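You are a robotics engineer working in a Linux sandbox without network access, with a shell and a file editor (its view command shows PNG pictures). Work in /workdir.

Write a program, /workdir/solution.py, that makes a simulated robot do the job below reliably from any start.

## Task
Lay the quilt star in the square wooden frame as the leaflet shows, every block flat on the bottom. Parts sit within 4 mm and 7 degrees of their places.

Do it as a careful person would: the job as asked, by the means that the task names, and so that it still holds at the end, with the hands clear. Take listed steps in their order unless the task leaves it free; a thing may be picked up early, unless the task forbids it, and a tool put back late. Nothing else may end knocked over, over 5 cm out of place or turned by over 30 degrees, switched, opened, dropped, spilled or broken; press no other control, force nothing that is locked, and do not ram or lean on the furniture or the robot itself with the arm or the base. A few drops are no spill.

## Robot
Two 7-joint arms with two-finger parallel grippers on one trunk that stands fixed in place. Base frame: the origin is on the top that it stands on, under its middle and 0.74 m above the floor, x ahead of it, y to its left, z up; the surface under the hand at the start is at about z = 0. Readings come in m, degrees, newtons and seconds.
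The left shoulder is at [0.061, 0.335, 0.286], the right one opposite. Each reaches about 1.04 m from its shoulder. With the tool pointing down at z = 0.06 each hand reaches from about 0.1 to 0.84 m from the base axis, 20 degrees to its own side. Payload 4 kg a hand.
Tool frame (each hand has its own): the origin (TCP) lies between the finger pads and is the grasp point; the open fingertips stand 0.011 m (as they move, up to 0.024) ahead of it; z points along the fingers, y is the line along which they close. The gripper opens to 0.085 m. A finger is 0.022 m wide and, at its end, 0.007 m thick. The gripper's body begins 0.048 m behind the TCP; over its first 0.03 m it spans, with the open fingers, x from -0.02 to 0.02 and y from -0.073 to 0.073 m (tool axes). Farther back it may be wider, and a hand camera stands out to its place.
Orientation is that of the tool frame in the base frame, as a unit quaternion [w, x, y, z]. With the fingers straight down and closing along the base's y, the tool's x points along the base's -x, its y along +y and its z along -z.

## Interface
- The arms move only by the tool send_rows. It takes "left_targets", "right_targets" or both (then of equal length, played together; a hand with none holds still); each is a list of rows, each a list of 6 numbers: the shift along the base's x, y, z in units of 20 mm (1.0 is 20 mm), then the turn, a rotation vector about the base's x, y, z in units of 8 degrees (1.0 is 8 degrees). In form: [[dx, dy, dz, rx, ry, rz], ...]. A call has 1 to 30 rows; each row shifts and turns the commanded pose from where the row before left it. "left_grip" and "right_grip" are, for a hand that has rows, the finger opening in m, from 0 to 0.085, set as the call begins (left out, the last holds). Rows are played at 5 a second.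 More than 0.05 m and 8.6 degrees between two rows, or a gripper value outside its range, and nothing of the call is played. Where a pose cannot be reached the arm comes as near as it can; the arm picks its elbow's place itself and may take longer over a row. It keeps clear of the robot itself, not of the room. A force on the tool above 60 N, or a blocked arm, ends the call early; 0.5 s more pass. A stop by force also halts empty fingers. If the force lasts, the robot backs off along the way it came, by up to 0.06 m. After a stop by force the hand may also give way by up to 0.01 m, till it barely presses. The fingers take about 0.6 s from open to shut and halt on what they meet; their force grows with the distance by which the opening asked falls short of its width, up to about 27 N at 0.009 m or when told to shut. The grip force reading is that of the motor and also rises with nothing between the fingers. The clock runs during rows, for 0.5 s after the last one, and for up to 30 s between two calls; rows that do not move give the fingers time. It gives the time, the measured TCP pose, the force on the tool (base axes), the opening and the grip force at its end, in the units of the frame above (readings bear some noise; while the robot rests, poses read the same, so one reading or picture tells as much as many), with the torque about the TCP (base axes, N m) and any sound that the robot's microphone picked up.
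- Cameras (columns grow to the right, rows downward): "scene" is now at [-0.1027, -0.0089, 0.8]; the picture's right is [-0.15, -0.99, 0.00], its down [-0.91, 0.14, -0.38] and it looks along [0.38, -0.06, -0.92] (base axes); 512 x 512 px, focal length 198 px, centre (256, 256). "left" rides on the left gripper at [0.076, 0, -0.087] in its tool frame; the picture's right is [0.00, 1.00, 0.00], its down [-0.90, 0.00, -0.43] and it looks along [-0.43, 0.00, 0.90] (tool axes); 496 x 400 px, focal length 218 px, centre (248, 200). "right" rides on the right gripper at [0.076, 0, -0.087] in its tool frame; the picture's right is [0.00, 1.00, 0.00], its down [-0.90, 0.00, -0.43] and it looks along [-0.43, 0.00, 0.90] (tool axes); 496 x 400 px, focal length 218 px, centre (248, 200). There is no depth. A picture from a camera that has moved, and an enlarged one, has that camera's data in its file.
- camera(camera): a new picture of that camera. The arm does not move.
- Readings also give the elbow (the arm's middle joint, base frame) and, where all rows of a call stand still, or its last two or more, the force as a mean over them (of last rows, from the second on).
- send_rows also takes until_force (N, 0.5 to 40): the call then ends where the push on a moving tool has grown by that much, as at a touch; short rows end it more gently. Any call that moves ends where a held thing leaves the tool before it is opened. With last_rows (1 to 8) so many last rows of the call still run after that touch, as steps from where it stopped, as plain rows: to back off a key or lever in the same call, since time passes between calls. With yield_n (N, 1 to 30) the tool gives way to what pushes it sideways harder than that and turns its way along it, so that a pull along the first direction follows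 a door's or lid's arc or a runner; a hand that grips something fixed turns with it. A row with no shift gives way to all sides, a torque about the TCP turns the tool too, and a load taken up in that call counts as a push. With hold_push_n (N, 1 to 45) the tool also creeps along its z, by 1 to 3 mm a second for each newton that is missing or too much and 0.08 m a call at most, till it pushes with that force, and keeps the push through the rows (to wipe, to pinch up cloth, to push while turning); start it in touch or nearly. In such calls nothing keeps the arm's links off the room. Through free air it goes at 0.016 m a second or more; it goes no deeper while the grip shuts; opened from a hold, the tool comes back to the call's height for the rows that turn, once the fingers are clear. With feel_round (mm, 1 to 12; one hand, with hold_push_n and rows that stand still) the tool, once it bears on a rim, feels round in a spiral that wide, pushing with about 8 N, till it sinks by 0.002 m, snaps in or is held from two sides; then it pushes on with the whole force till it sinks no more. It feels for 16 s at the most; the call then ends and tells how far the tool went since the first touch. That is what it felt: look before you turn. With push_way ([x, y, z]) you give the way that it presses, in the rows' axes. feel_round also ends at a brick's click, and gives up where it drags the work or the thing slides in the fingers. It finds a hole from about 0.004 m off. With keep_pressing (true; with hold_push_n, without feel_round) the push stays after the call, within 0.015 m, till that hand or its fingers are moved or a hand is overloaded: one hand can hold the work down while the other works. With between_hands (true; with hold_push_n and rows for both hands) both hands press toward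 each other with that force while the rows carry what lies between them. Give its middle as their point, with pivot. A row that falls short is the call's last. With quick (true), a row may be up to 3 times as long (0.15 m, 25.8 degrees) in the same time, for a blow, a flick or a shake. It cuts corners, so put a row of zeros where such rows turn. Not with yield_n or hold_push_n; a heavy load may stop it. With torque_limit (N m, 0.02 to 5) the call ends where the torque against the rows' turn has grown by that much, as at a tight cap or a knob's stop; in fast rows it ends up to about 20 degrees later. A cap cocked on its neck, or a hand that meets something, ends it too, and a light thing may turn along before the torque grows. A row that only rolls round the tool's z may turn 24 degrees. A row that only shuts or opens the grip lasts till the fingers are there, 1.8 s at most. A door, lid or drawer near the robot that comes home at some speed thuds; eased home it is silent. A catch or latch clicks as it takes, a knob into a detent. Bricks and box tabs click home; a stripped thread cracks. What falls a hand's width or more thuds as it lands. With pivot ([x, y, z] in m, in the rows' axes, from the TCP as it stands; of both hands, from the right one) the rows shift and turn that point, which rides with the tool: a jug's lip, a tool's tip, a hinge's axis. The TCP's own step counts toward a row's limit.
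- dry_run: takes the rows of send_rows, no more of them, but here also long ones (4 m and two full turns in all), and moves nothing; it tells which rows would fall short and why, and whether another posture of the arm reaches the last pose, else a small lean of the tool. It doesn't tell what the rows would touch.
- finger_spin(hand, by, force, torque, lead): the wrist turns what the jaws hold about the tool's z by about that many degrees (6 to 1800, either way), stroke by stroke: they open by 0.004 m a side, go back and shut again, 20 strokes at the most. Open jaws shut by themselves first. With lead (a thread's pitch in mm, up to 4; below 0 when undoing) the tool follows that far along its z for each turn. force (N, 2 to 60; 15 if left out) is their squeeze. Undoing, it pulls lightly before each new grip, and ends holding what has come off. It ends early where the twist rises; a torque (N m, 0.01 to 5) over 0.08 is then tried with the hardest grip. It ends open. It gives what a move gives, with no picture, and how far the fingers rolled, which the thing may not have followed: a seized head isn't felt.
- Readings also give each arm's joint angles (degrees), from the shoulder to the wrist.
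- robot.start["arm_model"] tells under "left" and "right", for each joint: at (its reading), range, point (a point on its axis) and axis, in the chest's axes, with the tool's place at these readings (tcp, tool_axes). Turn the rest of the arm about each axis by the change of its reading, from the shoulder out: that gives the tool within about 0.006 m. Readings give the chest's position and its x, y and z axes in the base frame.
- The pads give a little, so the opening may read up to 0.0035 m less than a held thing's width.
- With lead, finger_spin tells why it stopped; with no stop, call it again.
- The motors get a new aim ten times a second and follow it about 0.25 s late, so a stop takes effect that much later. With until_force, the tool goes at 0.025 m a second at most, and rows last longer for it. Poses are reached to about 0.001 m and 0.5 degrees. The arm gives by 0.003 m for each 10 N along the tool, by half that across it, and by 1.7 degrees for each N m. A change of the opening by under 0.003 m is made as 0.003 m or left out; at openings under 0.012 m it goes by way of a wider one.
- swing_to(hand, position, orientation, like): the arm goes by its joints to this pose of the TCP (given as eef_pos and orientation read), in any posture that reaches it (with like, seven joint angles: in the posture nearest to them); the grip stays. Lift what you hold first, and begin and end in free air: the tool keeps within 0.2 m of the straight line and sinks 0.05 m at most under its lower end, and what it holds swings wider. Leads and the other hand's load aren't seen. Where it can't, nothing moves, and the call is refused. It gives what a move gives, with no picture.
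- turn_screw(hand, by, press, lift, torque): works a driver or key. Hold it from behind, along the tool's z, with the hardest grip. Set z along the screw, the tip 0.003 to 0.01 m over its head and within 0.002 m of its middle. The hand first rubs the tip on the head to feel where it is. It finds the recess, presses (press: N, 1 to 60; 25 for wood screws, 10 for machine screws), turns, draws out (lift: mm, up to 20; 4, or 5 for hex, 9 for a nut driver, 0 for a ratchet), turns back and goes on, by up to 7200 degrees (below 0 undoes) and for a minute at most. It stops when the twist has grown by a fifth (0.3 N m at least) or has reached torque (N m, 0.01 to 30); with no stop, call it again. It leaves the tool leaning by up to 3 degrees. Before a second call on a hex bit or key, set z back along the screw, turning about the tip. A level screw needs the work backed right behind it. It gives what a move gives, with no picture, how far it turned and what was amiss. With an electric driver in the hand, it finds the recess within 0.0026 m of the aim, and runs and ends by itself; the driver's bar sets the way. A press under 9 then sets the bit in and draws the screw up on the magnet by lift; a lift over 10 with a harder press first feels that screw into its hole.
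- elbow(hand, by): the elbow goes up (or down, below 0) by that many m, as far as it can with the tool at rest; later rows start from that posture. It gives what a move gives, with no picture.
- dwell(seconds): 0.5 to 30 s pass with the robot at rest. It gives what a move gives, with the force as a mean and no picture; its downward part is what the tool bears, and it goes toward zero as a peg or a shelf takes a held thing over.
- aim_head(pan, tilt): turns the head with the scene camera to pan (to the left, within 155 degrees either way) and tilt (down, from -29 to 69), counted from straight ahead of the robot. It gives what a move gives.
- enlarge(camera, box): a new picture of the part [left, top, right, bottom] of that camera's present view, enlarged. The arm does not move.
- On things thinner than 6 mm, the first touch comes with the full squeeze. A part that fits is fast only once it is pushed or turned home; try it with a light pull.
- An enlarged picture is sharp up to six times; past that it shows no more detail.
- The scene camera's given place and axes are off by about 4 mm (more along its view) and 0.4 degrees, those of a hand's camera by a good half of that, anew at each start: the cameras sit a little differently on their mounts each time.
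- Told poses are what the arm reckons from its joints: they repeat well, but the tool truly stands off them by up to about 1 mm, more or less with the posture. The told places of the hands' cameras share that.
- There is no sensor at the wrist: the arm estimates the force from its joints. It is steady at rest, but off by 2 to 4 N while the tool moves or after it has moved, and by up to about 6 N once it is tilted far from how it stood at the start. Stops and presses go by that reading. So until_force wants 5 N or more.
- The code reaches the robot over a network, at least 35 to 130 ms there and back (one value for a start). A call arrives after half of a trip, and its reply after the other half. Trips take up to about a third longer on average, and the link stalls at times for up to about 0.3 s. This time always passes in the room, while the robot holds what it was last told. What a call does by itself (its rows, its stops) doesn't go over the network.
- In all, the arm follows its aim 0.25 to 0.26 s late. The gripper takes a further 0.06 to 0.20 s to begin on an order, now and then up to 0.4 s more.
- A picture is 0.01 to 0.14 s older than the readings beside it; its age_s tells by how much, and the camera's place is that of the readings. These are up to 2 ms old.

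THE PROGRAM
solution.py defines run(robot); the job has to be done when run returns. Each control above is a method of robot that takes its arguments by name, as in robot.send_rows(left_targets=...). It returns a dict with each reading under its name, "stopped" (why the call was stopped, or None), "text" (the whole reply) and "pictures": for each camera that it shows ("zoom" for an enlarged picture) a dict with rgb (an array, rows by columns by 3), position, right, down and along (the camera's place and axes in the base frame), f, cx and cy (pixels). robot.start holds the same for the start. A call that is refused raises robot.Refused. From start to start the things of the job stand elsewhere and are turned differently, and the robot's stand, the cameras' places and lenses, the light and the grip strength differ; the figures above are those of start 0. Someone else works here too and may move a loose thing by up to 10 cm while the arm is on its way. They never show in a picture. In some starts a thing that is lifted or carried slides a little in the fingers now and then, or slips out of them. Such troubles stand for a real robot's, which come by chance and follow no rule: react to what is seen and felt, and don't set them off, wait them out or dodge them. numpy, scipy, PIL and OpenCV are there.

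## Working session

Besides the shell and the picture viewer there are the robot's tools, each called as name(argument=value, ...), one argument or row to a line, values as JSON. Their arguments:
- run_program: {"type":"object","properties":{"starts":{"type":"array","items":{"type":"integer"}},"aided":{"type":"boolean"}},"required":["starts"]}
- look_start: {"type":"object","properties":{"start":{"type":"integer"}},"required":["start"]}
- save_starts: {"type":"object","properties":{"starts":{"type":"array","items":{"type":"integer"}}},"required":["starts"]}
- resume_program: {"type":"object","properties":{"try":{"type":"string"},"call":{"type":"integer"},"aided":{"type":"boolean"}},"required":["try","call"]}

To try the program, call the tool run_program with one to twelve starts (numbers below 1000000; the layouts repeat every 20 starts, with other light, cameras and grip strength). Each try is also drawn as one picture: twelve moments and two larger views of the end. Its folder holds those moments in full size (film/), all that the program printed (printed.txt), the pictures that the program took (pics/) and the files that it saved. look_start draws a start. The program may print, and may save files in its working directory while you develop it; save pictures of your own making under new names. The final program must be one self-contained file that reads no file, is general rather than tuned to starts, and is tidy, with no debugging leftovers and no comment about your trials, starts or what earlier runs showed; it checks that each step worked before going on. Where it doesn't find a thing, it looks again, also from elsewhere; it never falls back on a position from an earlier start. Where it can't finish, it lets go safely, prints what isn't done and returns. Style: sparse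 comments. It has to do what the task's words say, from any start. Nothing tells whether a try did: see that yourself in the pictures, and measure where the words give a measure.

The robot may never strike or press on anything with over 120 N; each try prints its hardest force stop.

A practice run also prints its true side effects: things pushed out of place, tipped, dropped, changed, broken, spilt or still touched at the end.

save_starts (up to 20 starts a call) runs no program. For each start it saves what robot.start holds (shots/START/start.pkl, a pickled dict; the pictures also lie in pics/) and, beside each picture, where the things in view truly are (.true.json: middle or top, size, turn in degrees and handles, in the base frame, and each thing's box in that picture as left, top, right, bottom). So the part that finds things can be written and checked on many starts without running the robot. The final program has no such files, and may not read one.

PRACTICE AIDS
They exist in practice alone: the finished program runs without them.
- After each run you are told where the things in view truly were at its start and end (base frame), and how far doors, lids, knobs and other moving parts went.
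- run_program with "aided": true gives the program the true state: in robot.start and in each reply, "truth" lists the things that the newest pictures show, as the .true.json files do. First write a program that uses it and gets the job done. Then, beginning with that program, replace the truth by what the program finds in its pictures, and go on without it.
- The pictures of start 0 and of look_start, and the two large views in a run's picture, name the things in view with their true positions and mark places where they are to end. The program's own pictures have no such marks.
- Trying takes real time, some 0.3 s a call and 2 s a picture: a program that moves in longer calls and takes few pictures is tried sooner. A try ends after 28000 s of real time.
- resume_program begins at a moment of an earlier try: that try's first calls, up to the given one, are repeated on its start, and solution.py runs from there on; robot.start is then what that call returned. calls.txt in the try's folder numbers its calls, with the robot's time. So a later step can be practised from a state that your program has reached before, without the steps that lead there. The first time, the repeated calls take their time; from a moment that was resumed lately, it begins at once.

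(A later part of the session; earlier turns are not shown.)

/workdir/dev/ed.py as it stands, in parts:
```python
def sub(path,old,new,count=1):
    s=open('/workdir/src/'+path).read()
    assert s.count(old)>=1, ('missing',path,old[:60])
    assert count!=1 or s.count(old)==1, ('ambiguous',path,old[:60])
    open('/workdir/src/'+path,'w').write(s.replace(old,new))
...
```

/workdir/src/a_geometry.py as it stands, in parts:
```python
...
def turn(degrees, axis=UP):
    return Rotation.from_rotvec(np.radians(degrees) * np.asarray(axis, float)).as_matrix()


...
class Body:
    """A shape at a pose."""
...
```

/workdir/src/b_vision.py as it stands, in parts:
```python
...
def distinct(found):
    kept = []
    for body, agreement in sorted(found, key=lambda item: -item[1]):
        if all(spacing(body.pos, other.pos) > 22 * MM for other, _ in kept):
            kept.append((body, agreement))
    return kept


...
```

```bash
        turns = 0 if self.frame is None else round(wrap(self.frame.yaw - frame.yaw) / 90)
        self.frame = Body("frame", frame.pos, turn(frame.yaw + 90 * turns))

    def file(self, block):
        """Counts a block as laid if it lies flat on a free seat, else as loose."""
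        local = block.into(self.frame.pos, self.frame.rot)
        for quarter in self.open_quarters(block.kind):
            place = seat(block.kind, quarter)
            if (spacing(local.pos, place.pos) < 3 * MM and abs(local.pos[2] - place.pos[2]) < 2.5 * MM
                    and abs(wrap(local.yaw - place.yaw, SYMMETRY[block.kind])) < 5 and block.tilt < 3):
                self.laid[block.kind, quarter] = local
                log("   seen", (block.kind, quarter), (local.pos - place.pos)[:2] @ turn(90 * quarter)[:2, :2] * 1e3, round(wrap(local.yaw - place.yaw, SYMMETRY[block.kind]), 1))
                return
        log("  loose", block.kind, block.pos * 1e3, round(block.yaw), "tilt", round(block.tilt), "foot", round(block.foot * 1e3, 1))
        self.loose.append(block)

    def lose(self, block):
        self.loose = [other for other in self.loose if other is not block]
        self.lost.append(block)

    def loosen(self, block):
        """Counts a block as loose even if it lies on its seat."""
        for key, other in zip(list(self.laid), self.in_place()):
            if np.allclose(other.pos, block.pos):
                del self.laid[key]
                self.loose.append(block)

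    def note(self, found):
        """Adds the surest finds that are not known yet, up to four of a kind in all."""
        for body, sureness in distinct(found):
            known = [other for other in self.loose + self.lost + self.in_place() if other.kind == body.kind]
            doubted = [other for other in self.vacant if other.kind == body.kind]
            if len(known) < 4 and sureness > 0.7 and all(
                    spacing(body.pos, other.pos) > 22 * MM for other in known + doubted):
                unclear = not body.examined and (body.tilt > 1 or self.over_frame(body.pos, 20 * MM))
                (self.lost if unclear else self.loose).append(body)
                log("   noted", body.kind, body.pos * 1e3, round(body.yaw, 1), round(sureness, 2))

    def survey(self):
        """Finds the frame and the loose blocks with the head camera; what it cannot see is remembered."""
        for arm in sorted(self.arms, key=lambda arm: arm.resting):
            arm.rest()
        if self.head_view is None:
            self.robot.aim_head(pan=0, tilt=62)
            self.head_view = View(self.robot.camera(camera="scene")["pictures"]["scene"])
        views = []
        for y in (0.3, -0.03, -0.36):
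            box = self.head_view.box(np.array([0.3, y, 0]), 0.27)
            views.append(View(self.robot.enlarge(camera="scene", box=box)["pictures"]["zoom"]))
            views[-1].eye += self.head_shift
        frames = distinct([item for view in views for item in detect("frame", view, 0.0, others=self.in_place())])
        log("survey frames", [(b.pos * 1e3, round(b.yaw, 1), round(q, 2)) for b, q in frames])
        if not frames and self.frame is None:
            raise Trouble("the frame was not found")
        if frames and (not self.surveyed or spacing(frames[0][0].pos, self.frame.pos) > 6 * MM):
            self.set_frame(Body.flat("frame", frames[0][0].pos, frames[0][0].yaw, 0.0))
        before, self.loose = self.loose, []
        for kind in ORDER:
            self.note([(body, 2.0 if body.examined else 0.71) for body in before if body.kind == kind]
                      + [item for view in views for item in detect(kind, view)])
        self.spots = bare_spots(views)
        self.surveyed = True
        return views

    def search(self, kind):
        """Looks with the hand cameras at what the head cannot see, then for a block that does not lie flat."""
        def turned_up():
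            return any(body.kind == kind for body in self.loose + self.lost)

        views = self.survey()
        viewpoints = ((0.35, 0.40, 100), (0.34, 0.36, -90), (0.25, 0.1, -110), (0.42, 0.25, 0))
        arms = self.arms if kind in ("square", "yellow") else self.arms[::-1]
        for arm, (x, y, facing) in itertools.product(arms, viewpoints):
            if turned_up():
                return
            self.make_way(arm)
            side = np.sign(arm.shoulder[1])
            route = arm.route(np.array([x, side * y, 0.19]), tool(side * facing, 15))
            if arm.can_follow(route):
                arm.go(route, 0.085)
                views.append(arm.look())
                self.note(detect(kind, views[-1], others=self.bodies()))
        if not turned_up():
            self.note([item for view in views
                       for item in locate(kind, [view], lambda place: 0 < place[0] < 0.52, self.bodies())])
        if not turned_up():
            self.vacant = []
            raise Trouble(f"a {kind} block was not found")

    def frame_lost(self):
        self.surveyed = False
        return Trouble("the frame is not where it was")

    def measure_frame(self, view, also=()):
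        level = Body.flat("frame", self.frame.pos, self.frame.yaw, 0.0)
        rim, agreement, in_view = fit(Body("rim", level.pos, level.rot, level.shape), [view],
                                      (0.004, 0.004, 0.001, 0, 0, 0.03), 5 * MM,
                                      self.in_place() + self.loose + list(also))
        log("  frame", (rim.pos - level.pos) * 1e3, round(wrap(rim.yaw - level.yaw), 2), round(agreement, 2), round(in_view, 2))
        if agreement < 0.5:
            raise self.frame_lost()
        self.set_frame(rim)

    def overlook(self, arm, place, angle, height, radius):
        """A view from over a place, or from as near as the arm gets, with the hand at an angle to the arm."""
        for ahead in (0, 0.04, 0.08, 0.12):
            pos = at_height(place, height) + ahead * heading(0)
            facing = arm.azimuth(pos) + angle
            pos -= 0.025 * heading(facing)
            span = spacing(pos, arm.shoulder)
            pos += (np.clip(span, NEAREST, 0.67) - span) * heading(arm.azimuth(pos))
            if np.isfinite(arm.strain(pos, tool(facing))):
                arm.go(arm.route(pos, tool(facing)), 0.085 if arm.gap < 0.03 else None)
                break
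        return arm.look(place, radius)

    def make_way(self, arm):
        """Rests the other arm, and sees to it that this one's camera is calibrated."""
        for other in self.arms:
            if other is not arm:
                other.rest()
        if arm.camera_error is not None:
            return
        views = [self.overlook(arm, self.frame.pos, angle * np.sign(arm.shoulder[1]), height, 0.15)
                 for angle, height in ((90, 0.2), (0, 0.16), (-90, 0.2))]
        arm.camera_error, frame = calibrate(Body.flat("frame", self.frame.pos, self.frame.yaw, 0.0), views)
        if arm.camera_error is None:
            raise self.frame_lost()
        shift = frame.pos - self.frame.pos
        log("calibrated", arm.side, arm.camera_error * 1e3, shift * 1e3)
        if not self.head_shift.any() and np.linalg.norm(shift) < 12 * MM:
            self.head_shift = shift
            self.spots[:, :2] += shift[:2]
            for body in self.loose:
                body.pos += shift
        self.set_frame(frame)

    def inspect(self, arm):
        """Measures the frame and all that has been laid in it."""
        angle = np.clip(wrap(facing_of(arm.rot) - arm.azimuth(self.frame.pos)), -100, 100)
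        view = self.overlook(arm, self.frame.pos, angle, 0.16, 0.135)
        self.measure_frame(view)
        for key in list(self.laid):
            before = self.laid.pop(key).out_of(self.frame.pos, self.frame.rot)
            body, agreement, in_view = fit(before, [view], NEARLY_KNOWN, 3 * MM, self.bodies())
            if agreement < 0.7: log("  weak", key, round(agreement, 2), round(in_view, 2))
            if in_view < 0.2:
                self.file(before)
            elif agreement > 0.6:
                self.file(body)
            else:
                self.lost.append(before)

    def on_a_floor(self, body, views, others):
        """The block as lying flat on the table, in a tray or in the frame, or None if it is not that."""
        floors = (FRAME_FLOOR,) if self.over_frame(body.pos) else (0.0, TRAY_FLOOR)
        floor = min(floors, key=lambda z: abs(z - body.pos[2] + HEIGHT[body.kind] / 2))
        level = floor + HEIGHT[body.kind] / 2
        if body.tilt > 4 or abs(level - body.pos[2]) > 3 * MM:
            return None
        place = views[0].unproject(views[0].project(body.pos), level)
        return fit(Body.flat(body.kind, place, body.yaw, floor), views, LYING, 2 * MM, others)[0]

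    def relocate(self):
        """Looks from three sides for a block that fell, was moved or was not made out."""
        block = self.lost[-1]
        arm = min(self.arms, key=lambda arm: abs(spacing(block.pos, arm.shoulder) - 0.45) + 0.15 * arm.resting)
        self.make_way(arm)
        views = [self.overlook(arm, block.pos, angle, 0.15, 0.13) for angle in (-75, 0, 75)]
        self.lost.pop()
        for other in [body for body in self.loose if spacing(body.pos, block.pos) < 0.09 and not body.examined]:
            body, agreement, _ = fit_lying(other, views, self.bodies(without=other))
            log("  neighbour", other.kind, (body.pos - other.pos) * 1e3, round(agreement, 2))
            if agreement > 0.6:
                other.pos, other.rot = body.pos, body.rot
            else:
                self.lose(other)
        others = self.bodies()
        body, sureness, in_view = fit_lying(block, views, others)
        if sureness < 0.75 or in_view < 0.4 or body.tilt > 1 or any(
                np.linalg.norm(body.pos - other.pos) < 14 * MM for other in others if other.kind == body.kind):
            found = locate(block.kind, views, lambda place: spacing(place, block.pos) < 0.13, others)
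            body, sureness = found[0] if found else (None, 0.0)
        log("relocate", block.kind, block.pos * 1e3, round(sureness, 2))
        if sureness > 0.5:
            body = self.on_a_floor(body, views, others) or body
            body.examined = True
            self.file(body)
        else:
            self.vacant.append(block)
        if self.over_frame(block.pos, 0.06) and (block.kind not in ORDER or self.shaken):
            self.shaken = False
            self.inspect(arm)

    # Choosing

    def strain(self, arm, pos, rot):
        """The arm's own strain, plus what has failed here before and nearness to the leaflet behind the things."""
        camera = pos + rot @ CAMERA
        cost = arm.strain(pos, rot) if camera[2] > 0.07 and slant_of(rot) < MOST_SLANT + 1 else np.inf
        if np.isfinite(cost):
            cost += sum(15 for a, p, r in self.failures
                        if a is arm and spacing(p, pos) < 15 * MM and np.trace(r.T @ rot) > 2.98)
            cost += max(0, camera[0] - 0.535, (pos - HAND_LENGTH * rot[:, 2])[0] - 0.5) * 60 + slant_of(rot) / 10
        return cost

    def grasps(self, block, holds):
        others = self.bodies(without=block)
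        found = []
        for held in holds:
            pos, rot = tool_for(held, block)
            costs = [(self.strain(arm, pos, rot) + 0.7 * arm.resting, arm) for arm in self.arms]
            costs = [(cost, arm) for cost, arm in costs if np.isfinite(cost)]
            if costs:
                room, nearest, opening = opening_for(held, pos, rot, others)
                tight = max(0, 3.5 - room / MM) * 0.5 + min(3, max(0, 1.0 - room / MM)) * 12
                blocker = nearest if room < 0 and nearest is not None and nearest.kind in ORDER else None
                found += [Grasp(cost + tight, arm, block, held, opening, blocker) for cost, arm in costs]
        return sorted(found, key=lambda grasp: grasp.cost)

    def best_turn(self, arm, held, quarter):
        """The easiest of the block's equal turns on its seat, as (cost, goal in the frame's axes)."""
        place = seat(held.kind, quarter)
        goals = [place.moved(0, np.radians(angle) * UP) for angle in range(0, 360, SYMMETRY[held.kind])]
        costs = [self.strain(arm, *tool_for(held, goal.out_of(self.frame.pos, self.frame.rot))) for goal in goals]
        return min(costs), goals[int(np.argmin(costs))]

    def direct_ways(self, block, quarters):
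        """For each quarter, the cheapest (cost, grasp) that takes the block there in one go."""
        grasps = self.grasps(block, [side_hold(block.kind, facing, 0) for facing in FACINGS[block.kind]])
        ways = []
        for quarter in quarters:
            options = [(grasp.cost + self.best_turn(grasp.arm, grasp.held, quarter)[0], grasp) for grasp in grasps]
            ways.append(min([(BY_WAY_OF_A_REGRIP, None)] + options, key=lambda way: way[0]))
        return ways

    def choose(self, kind):
        """The next block, its grasp and its quarter; no grasp if it has to be set aside first."""
        quarters = self.open_quarters(kind)
        blocks = [body for body in self.loose if body.kind == kind]
        strays = [body for body in self.loose if self.over_frame(body.pos, 15 * MM)
                  or body.kind == kind and (body.tilt > 4 or body.foot > FRAME_FLOOR)]
        if strays:
            blocks = [max(strays, key=lambda body: body.top)]
            if blocks[0].kind != kind:
                return blocks[0], None, None
        ways = [self.direct_ways(block, quarters) for block in blocks]
        costs = np.array([[cost for cost, _ in row] for row in ways])
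        if strays:
            costs += [30 * spacing(seat(kind, quarter).pos, self.frame.local(blocks[0].pos)) for quarter in quarters]
        row, column = min(zip(*linear_sum_assignment(costs)), key=lambda pair: costs[pair])
        log("choose", kind, blocks[row].pos * 1e3, round(blocks[row].yaw), quarters[column], costs.round(1).tolist())
        return blocks[row], ways[row][column][1], quarters[column]

    # Taking

    def find_again(self, arm, block):
        """Measures a block from just above it; None if it does not lie as was thought."""
        views = [arm.look(block.pos, 0.07)]
        others = self.bodies(without=block)
        if block.examined:
            body, agreement, in_view = fit(block, views, NEARLY_KNOWN, 3 * MM, others)
            log("  check", (body.pos - block.pos) * 1e3, round(wrap(body.yaw - block.yaw), 1), round(agreement, 2), round(in_view, 2))
            return block if in_view < 0.3 else body if agreement > 0.5 else None
        body, agreement, in_view = fit_lying(block, views, others)
        log("  look", (body.pos - block.pos) * 1e3, round(wrap(body.yaw - block.yaw), 1), "foot", round(body.foot * 1e3, 1), round(agreement, 2), round(in_view, 2))
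        clear = agreement > 0.92 and in_view > 0.8 and block.kind != "triangle"
        if agreement > 0.5 and not (clear and self.on_a_floor(body, views, others)) and self.step_aside(arm):
            views.append(arm.look(body.pos, 0.06))
            body, agreement, in_view = fit_lying(body, views, others)
            log("  second look foot", round(body.foot * 1e3, 1), round(agreement, 2))
        return self.on_a_floor(body, views, others) if agreement > 0.8 and in_view > 0.5 else None

    def step_aside(self, arm):
        """Shifts the hand for a view from another direction."""
        for angle in (180, 135, -135, 90, -90):
            pos = arm.aim[0] + 0.06 * heading(facing_of(arm.rot) + angle) + 0.02 * UP
            line = arm.line(arm.aim, pos, arm.aim[1], 0.02)
            if np.isfinite(arm.strain(pos, arm.aim[1])) and arm.can_follow(line):
                arm.go(line)
                return True
        return False

    def failure(self, arm, pos, rot, why):
        self.failures.append((arm, pos, rot))
        log("FAIL", arm.side, pos * 1e3, round(facing_of(rot)), why)
        return Trouble(why)

    def take(self, grasp):
        """Returns whether the block is in the hand; if not, the choice has to be made anew."""
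        arm, block = grasp.arm, grasp.block
        self.make_way(arm)
        pos, rot = tool_for(grasp.held, block)
        away = unit(UP - rot[2, 1] * rot[:, 1])

        def backed_off(room):
            reach = (block.corners @ away).max() - ((finger_points(grasp.opening) @ rot.T + pos) @ away).min()
            return pos + (reach + room) * away, rot

        log("take", arm.side, pos * 1e3, round(facing_of(rot)), "slant", round(slant_of(rot)), "cost", round(grasp.cost, 1), "open", grasp.opening)
        route = arm.route(*backed_off(28 * MM))
        if not arm.can_follow(route + arm.line(route[-1], pos, rot)):
            raise self.failure(arm, pos, rot, "a block is out of reach")
        arm.go(route, grasp.opening)
        found = self.find_again(arm, block)
        if found is None:
            self.lose(block)
            return False
        moved = spacing(found.pos, block.pos) > 15 * MM or abs(wrap(found.yaw - block.yaw)) > 8
        block.pos, block.rot = found.pos, found.rot
        if moved:
            return False
        pos, rot = tool_for(grasp.held, block)
        _, _, opening = opening_for(grasp.held, pos, rot, self.bodies(without=block))
        over = backed_off(8 * MM)
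        across = arm.line(arm.aim, *backed_off(28 * MM), 0.02)
        arm.go(across + arm.line(across[-1], *over, 0.008), opening)
        stopped = arm.follow(arm.line(over, pos + 0.8 * (over[0] - arm.pos), rot, 0.004), until_force=8)
        if stopped and (arm.pos - pos) @ away > 2 * MM:
            self.lose(block)
            raise self.failure(arm, pos, rot, "the fingers met something")
        arm.grip(0.0)
        if abs(arm.gap - np.ptp(grasp.held.corners[:, 1])) > 2.5 * MM:
            self.lose(block)
            raise self.failure(arm, pos, rot, "the grip missed")
        arm.held = Body(block.kind, block.into(arm.pos, arm.rot).pos * (1, 0, 1), grasp.held.rot)
        self.loose.remove(block)
        return True

    # Carrying and laying

    def carry_route(self, arm, target):
        height = max(arm.aim[0][2] - arm.held.out_of(*arm.aim).foot, tool_for(arm.held, target)[0][2] - target.foot)
        foot = max([CARRY_FOOT] + [body.top + 9 * MM for body in self.loose])
        return arm.route(*tool_for(arm.held, target), height + foot, 0.03)

    def measure_held(self, arm):
        """Finds how the block sits between the fingers; returns whether it was made out."""
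        before = arm.load
        view = arm.look(before.pos, 0.048)
        others = self.bodies()
        body, agreement, _ = fit(before, [view], AS_TAKEN, 3 * MM, others, arm.rot)
        log("  held", arm.rot.T @ (body.pos - before.pos) * 1e3, arm.rot.T @ Rotation.from_matrix(body.rot @ before.rot.T).as_rotvec(degrees=True), round(agreement, 2))
        if agreement < 0.88:
            starts = [before.moved(shift * MM * arm.rot[:, 0], pitch * arm.rot[:, 1])
                      for shift in (0, -6, 6) for pitch in (0, -0.3, 0.3)]
            slid, better, _ = max((fit(start, [view], SLID, 7 * MM, others, arm.rot) for start in starts),
                                  key=lambda result: result[1])
            log("  SLID?", arm.rot.T @ (slid.pos - before.pos) * 1e3, arm.rot.T @ Rotation.from_matrix(slid.rot @ before.rot.T).as_rotvec(degrees=True), round(better, 2))
            if better > agreement + 0.1:
                body, agreement = slid, better
        if agreement > 0.6:
            arm.held = body.into(arm.pos, arm.rot)
        return agreement > 0.6

    def lay(self, arm, quarter):
        kind = arm.held.kind
        _, goal = self.best_turn(arm, arm.held, quarter)
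        clear = max([body.top for body in self.laid.values()] + [FRAME_RIM / 2]) - goal.foot + 8 * MM
        stages = way_in(goal, list(self.laid.values()) + walls(Body("frame", np.zeros(3), np.eye(3))))
        log("lay", kind, quarter, [((s[:2] @ turn(90 * quarter)[:2, :2] * 1e3).round(2).tolist(), round(h * 1e3)) for s, h in stages])

        def at(shift, height):
            return goal.moved(shift + height * UP).out_of(self.frame.pos, self.frame.rot)

        route = self.carry_route(arm, at(stages[0][0], clear))
        if not arm.can_follow(route):
            raise self.failure(arm, *route[-1], "a seat is out of reach")
        arm.go(route)
        for attempt in range(4):
            if not self.measure_held(arm):
                raise Trouble("the block in the hand was not made out")
            self.measure_frame(arm.look(), [arm.load])
            pos, rot = tool_for(arm.held, at(np.zeros(3), 0))
            if slant_of(rot) > 20 or clearance(pos, rot, arm.gap + 7 * MM, self.bodies())[0] < -0.5 * MM:
                raise Trouble("the block sits too badly in the fingers")
            nudge = 0.8 * MM * heading(goal.yaw + 90 + 180 * attempt) * (attempt > 1)
            force = 7 + 2 * attempt
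            arm.lag = np.zeros(4)
            previous, stopped = stages[0][0], arm.lead([at(stages[0][0], clear)], 0.005, force)
            for shift, height in stages:
                shift = shift + nudge * (height > 3 * MM)
                stopped = (stopped or arm.lead([at(previous, height), at(shift, height)], 0.003, force)
                           or arm.settle(at(shift, height), force))
                previous = shift
            if not stopped:
                arm.lead([at(previous, -2.5 * MM)], 0.0013, force)
            local = arm.load.into(self.frame.pos, self.frame.rot)
            log("  down", (local.pos - goal.pos) @ turn(90 * quarter) * 1e3, round(wrap(local.yaw - goal.yaw), 2), bool(stopped))
            if arm.gap < EMPTY:
                raise Trouble("the block slipped out")
            if local.pos[2] - goal.pos[2] < 2 * MM:
                self.laid[kind, quarter] = Body(kind, at_height(local.pos, goal.pos[2]), turn(local.yaw))
                arm.release()
                self.inspect(arm)
                return
            arm.go(arm.line(arm.aim, at_height(arm.aim[0], route[-1][0][2]), arm.aim[1], 0.006))
        for body in self.in_place():
            if gaps(at(np.zeros(3), 0), body, np.zeros((1, 3)))[0] < -1 * MM:
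                self.loosen(body)
        raise self.failure(arm, *route[-1], "a block does not go in")

    def places_aside(self, arm):
        """Poses on bare wood for the held block, the handiest first."""
        block = arm.load
        kind, radius = block.kind, block.shape.radius
        from_frame = radius + (0 if self.surveyed else 0.1)
        spots = []
        for x, y, bare in self.spots:
            place = np.array([x, y, 0.015])
            room = min([bare - radius] + [body.distance(place) - radius - 8 * MM for body in self.bodies()])
            if room > -6 * MM and not self.over_frame(place, from_frame) and 0.2 < spacing(place, arm.shoulder) < 0.68:
                spots.append((max(0, 8 * MM - room) * 500 + 3 * spacing(place, block.pos), place))
        spots = sorted(spots, key=lambda spot: spot[0])[:240:2]
        options = []
        for (cost, place), rot, yaw in itertools.product(spots, ways_down(arm.held), range(0, 360, 30)):
            target = Body.standing(kind, place, turn(block.yaw + yaw) @ rot, TRAY_FLOOR)
            pose = tool_for(arm.held, target)
            cost += self.strain(arm, *pose)
            if np.isfinite(cost):
                options.append((cost, target, pose))
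        options.sort(key=lambda option: option[0])
        quarters = self.open_quarters(kind)
        rated = []
        for cost, target, pose in options[:20] + options[20::len(options) // 60 + 1]:
            if clearance(*pose, arm.gap + 7 * MM, self.bodies())[0] > 3 * MM:
                ways = self.direct_ways(Body.flat(kind, target.pos, target.yaw, TRAY_FLOOR), quarters)
                rated.append((cost + min(way[0] for way in ways), target))
        log("  places", len(spots), len(options), len(rated), min([r[0] for r in rated] + [99]))
        return [target for _, target in sorted(rated, key=lambda option: option[0])]

    def put_down(self, arm, depth):
        arm.follow(arm.line(arm.aim, arm.aim[0] - depth * UP, arm.aim[1], 0.003), until_force=6)
        block = arm.load
        arm.release()
        if block.tilt > 10:
            self.lost.append(block)
        else:
            self.loose.append(Body.flat(block.kind, block.pos, block.yaw, np.clip(block.foot, 0, TRAY_FLOOR)))

    def set_aside(self, arm):
        """Puts the held block down where it is easy to take again."""
        for target in self.places_aside(arm)[:20]:
            route = self.carry_route(arm, target.moved(14 * MM * UP))
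            if arm.can_follow(route):
                log("aside", target.pos * 1e3, round(target.yaw), "tilt", round(target.tilt))
                arm.go(route)
                self.put_down(arm, 26 * MM)
                return
        raise Trouble("there is no free spot")

    def regrip(self, block):
        """Sets a block aside with any hold that there is room for, or first the block that is in the way."""
        self.survey()
        block = min(self.loose, key=lambda body: np.linalg.norm(body.pos - block.pos), default=None)
        for _ in range(3):
            if block is None:
                return
            holds = [side_hold(block.kind, facing, lean) for facing in FACINGS[block.kind] for lean in LEANS]
            if block.tilt > 35:
                holds += [face_hold(block, sign, lean) for sign in (1, -1) for lean in (0, 15, -15, 30)]
            grasps = self.grasps(block, holds)
            if not grasps:
                raise Trouble(f"a {block.kind} block is out of reach")
            if grasps[0].blocker is None:
                break
            block = grasps[0].blocker
            log("blocked by", block.kind, block.pos * 1e3)
            self.loosen(block)
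        if self.take(grasps[0]):
            self.set_aside(grasps[0].arm)

    # The whole

    def unfold(self):
        """Brings both arms low and into the elbow-up posture."""
        for arm in self.arms:
            inward = max(0, arm.pos[0] - 0.38) * heading(arm.azimuth(arm.pos))
            arm.go(arm.line(arm.aim, at_height(arm.pos - inward, min(arm.pos[2], 0.21)), arm.rot))
        for arm in self.arms[::-1] + self.arms:
            if not arm.resting:
                arm.resting = arm.swing(*arm.rest_pose())

    def free_hands(self):
        for arm in self.arms:
            if arm.held is not None:
                arm.grip(0.0)
                if arm.gap > EMPTY:
                    self.measure_held(arm)
                    self.set_aside(arm)
                else:
                    self.lost.append(Body.flat(arm.held.kind, arm.load.pos, arm.load.yaw, TRAY_FLOOR))
                    self.shaken, arm.held = True, None
            elif arm.pos[2] < 0.07:
                arm.release()

    def step(self):
        self.free_hands()
        kind = next(kind for kind in ORDER if self.open_quarters(kind))
        if not self.surveyed:
            self.survey()
        elif self.lost:
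            self.relocate()
        elif not any(body.kind == kind for body in self.loose):
            self.search(kind)
        else:
            block, grasp, quarter = self.choose(kind)
            if grasp is None:
                self.regrip(block)
            elif self.take(grasp):
                self.lay(grasp.arm, quarter)

    def work(self):
        self.unfold()
        most, idle = 0, 0
        while len(self.laid) < 16 and idle < 16:
            try:
                self.step()
            except (Trouble, self.robot.Refused) as trouble:
                log("TROUBLE", trouble)
                print(f"Trying again: {trouble}.")
            most, idle = max(most, len(self.laid)), 0 if len(self.laid) > most else idle + 1

    def finish(self):
        for arm in self.arms:
            try:
                if arm.held is not None:
                    self.put_down(arm, arm.load.foot + 5 * MM)
                arm.rest()
            except (Trouble, self.robot.Refused) as trouble:
                print(f"The {arm.side} arm did not get clear: {trouble}.")
        missing = [f"{len(self.open_quarters(kind))} {kind}" for kind in ORDER if self.open_quarters(kind)]
        print(f"Not done; blocks not in their places: {', '.join(missing)}." if missing else "The star is laid.")


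def run(robot):
    log(start=robot)
    quilt = Quilt(robot)
    try:
        quilt.work()
    finally:
        quilt.finish()
'''
open('/workdir/src/d_job.py','w').write(head+way+body)
from ed import *
D='/workdir/src/d_job.py'
sub(D,'''        self.surveyed = False
        self.head_view = None''','''        self.surveyed = False
        self.shaken = False  # something fell since the frame was inspected
        self.head_view = None''')
sub(D,'''if self.over_frame(block.pos, 0.06) and (block.kind not in ORDER or self.shaken):
            self.shaken = False
''','''if self.shaken and self.over_frame(block.pos, 0.06):
''')
sub(D,'''        self.measure_frame(view)
        for key''','''        self.measure_frame(view)
        self.shaken = False
        for key''')
sub(D,'CARRY_FOOT = 56 * MM\n','CARRY_FOOT = 56 * MM\nEMPTY = 5 * MM\n')
B='/workdir/src/b_vision.py'
sub(B,'results = [(None, 0.0)]\n    for view in views:','results = []\n    for view in views:')
sub(B,'''                    results.append((body, agreement * in_view))
    return max(results, key=lambda result: result[1])''','''                    flip = turn(180 * (body.rot[2, 2] < 0), (0, 1, 0))
                    results.append((Body(kind, body.pos, body.rot @ flip), agreement * in_view))
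    return distinct(results)''')
sub(B,'"""A block that may lean on something or stand on edge, as (body, sureness)."""','"""Like `detect`, for unknown blocks that may lean on something or stand on edge."""')
EOF
python3 dev/build.py
```

```text
def sub(path,old,new,count=1):
    s=open('/workdir/src/'+path).read()
    assert s.count(old)>=1, ('missing',path,old[:60])
    assert count!=1 or s.count(old)==1, ('ambiguous',path,old[:60])
    open('/workdir/src/'+path,'w').write(s.replace(old,new))
def between(path,a,b,new):
    s=open('/workdir/src/'+path).read()
    i=s.index(a); j=s.index(b,i) if b else len(s)
    open('/workdir/src/'+path,'w').write(s[:i]+new+s[j:])
1327 linesTraceback (most recent call last):
  File "/tmp/e1.py", line 4, in <module>
    sub(A,'''def at_height(point, z):''','''def unit(vector):
    ~~~^^^^^^^^^^^^^^^^^^^^^^^^^^^^^^^^^^^^^^^^^^^^^^^^^^^^^^
        return vector / max(np.linalg.norm(vector), 1e-9)
        ^^^^^^^^^^^^^^^^^^^^^^^^^^^^^^^^^^^^^^^^^^^^^^^^^
    
    
    
    
    def at_height(point, z):''')
    ^^^^^^^^^^^^^^^^^^^^^^^^^^^^
  File "/workdir/dev/ed.py", line 2, in sub
    s=open('/workdir/src/'+path).read()
      ~~~~^^^^^^^^^^^^^^^^^^^^^^
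FileNotFoundError: [Errno 2] No such file or directory: '/workdir/src//workdir/src/a_geometry.py'
```

```bash
d=$(ls -dt /tmp/bash_jobs.$UID/* | sed -n 2p); ls -la $d; ls -dt /tmp/bash_jobs.$UID/* | head -3; grep -l "def places_aside" -r /tmp --include='*' 2>/dev/null | head
```

```text
total 100
drwxr-xr-x  9 agent agent  4096 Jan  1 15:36 .
drwxr-xr-x 22 root  root   4096 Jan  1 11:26 ..
drwxr-xr-x  3 agent agent  4096 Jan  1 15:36 bak
drwxr-xr-x  2 agent agent  4096 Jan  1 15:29 dev
drwxr-xr-x  2 agent agent  4096 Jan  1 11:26 pics
drwxr-xr-x 25 agent agent  4096 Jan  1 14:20 runs
drwxr-xr-x 22 agent agent  4096 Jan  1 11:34 shots
-rw-r--r--  1 agent agent 62484 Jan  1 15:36 solution.py
drwxr-xr-x  2 agent agent  4096 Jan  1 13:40 src
drwxr-xr-x  3 agent agent  4096 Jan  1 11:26 start0
/tmp/bash_jobs.1000/cabba2c42931
```

```bash
cd /workdir && sed -i "s#open('/workdir/src/'+path#open(os.path.join('/workdir/src',path)#g; 1i import os" dev/ed.py && sed -i "s#os.path.join('/workdir/src',path),'w')#os.path.join('/workdir/src',path),'w')#" dev/ed.py && cat dev/ed.py && python3 /tmp/e1.py && python3 - <<'EOF'
import sys; sys.path.insert(0,'/workdir/dev')
from ed import *
B='b_vision.py'
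sub(B,'results = [(None, 0.0)]\n    for view in views:','results = []\n    for view in views:')
sub(B,'''                    results.append((body, agreement * in_view))
    return max(results, key=lambda result: result[1])''','''                    flip = turn(180 * (body.rot[2, 2] < 0), (0, 1, 0))
                    results.append((Body(kind, body.pos, body.rot @ flip), agreement * in_view))
    return distinct(results)''')
sub(B,'"""A block that may lean on something or stand on edge, as (body, sureness)."""','"""Like `detect`, for unknown blocks that may lean on something or stand on edge."""')
print('ok')
EOF
```

```text
import os
def sub(path,old,new,count=1):
    s=open(os.path.join('/workdir/src',path)).read()
    assert s.count(old)>=1, ('missing',path,old[:60])
    assert count!=1 or s.count(old)==1, ('ambiguous',path,old[:60])
    open(os.path.join('/workdir/src',path),'w').write(s.replace(old,new))
def between(path,a,b,new):
    s=open(os.path.join('/workdir/src',path)).read()
    i=s.index(a); j=s.index(b,i) if b else len(s)
    open(os.path.join('/workdir/src',path),'w').write(s[:i]+new+s[j:])
ok
```

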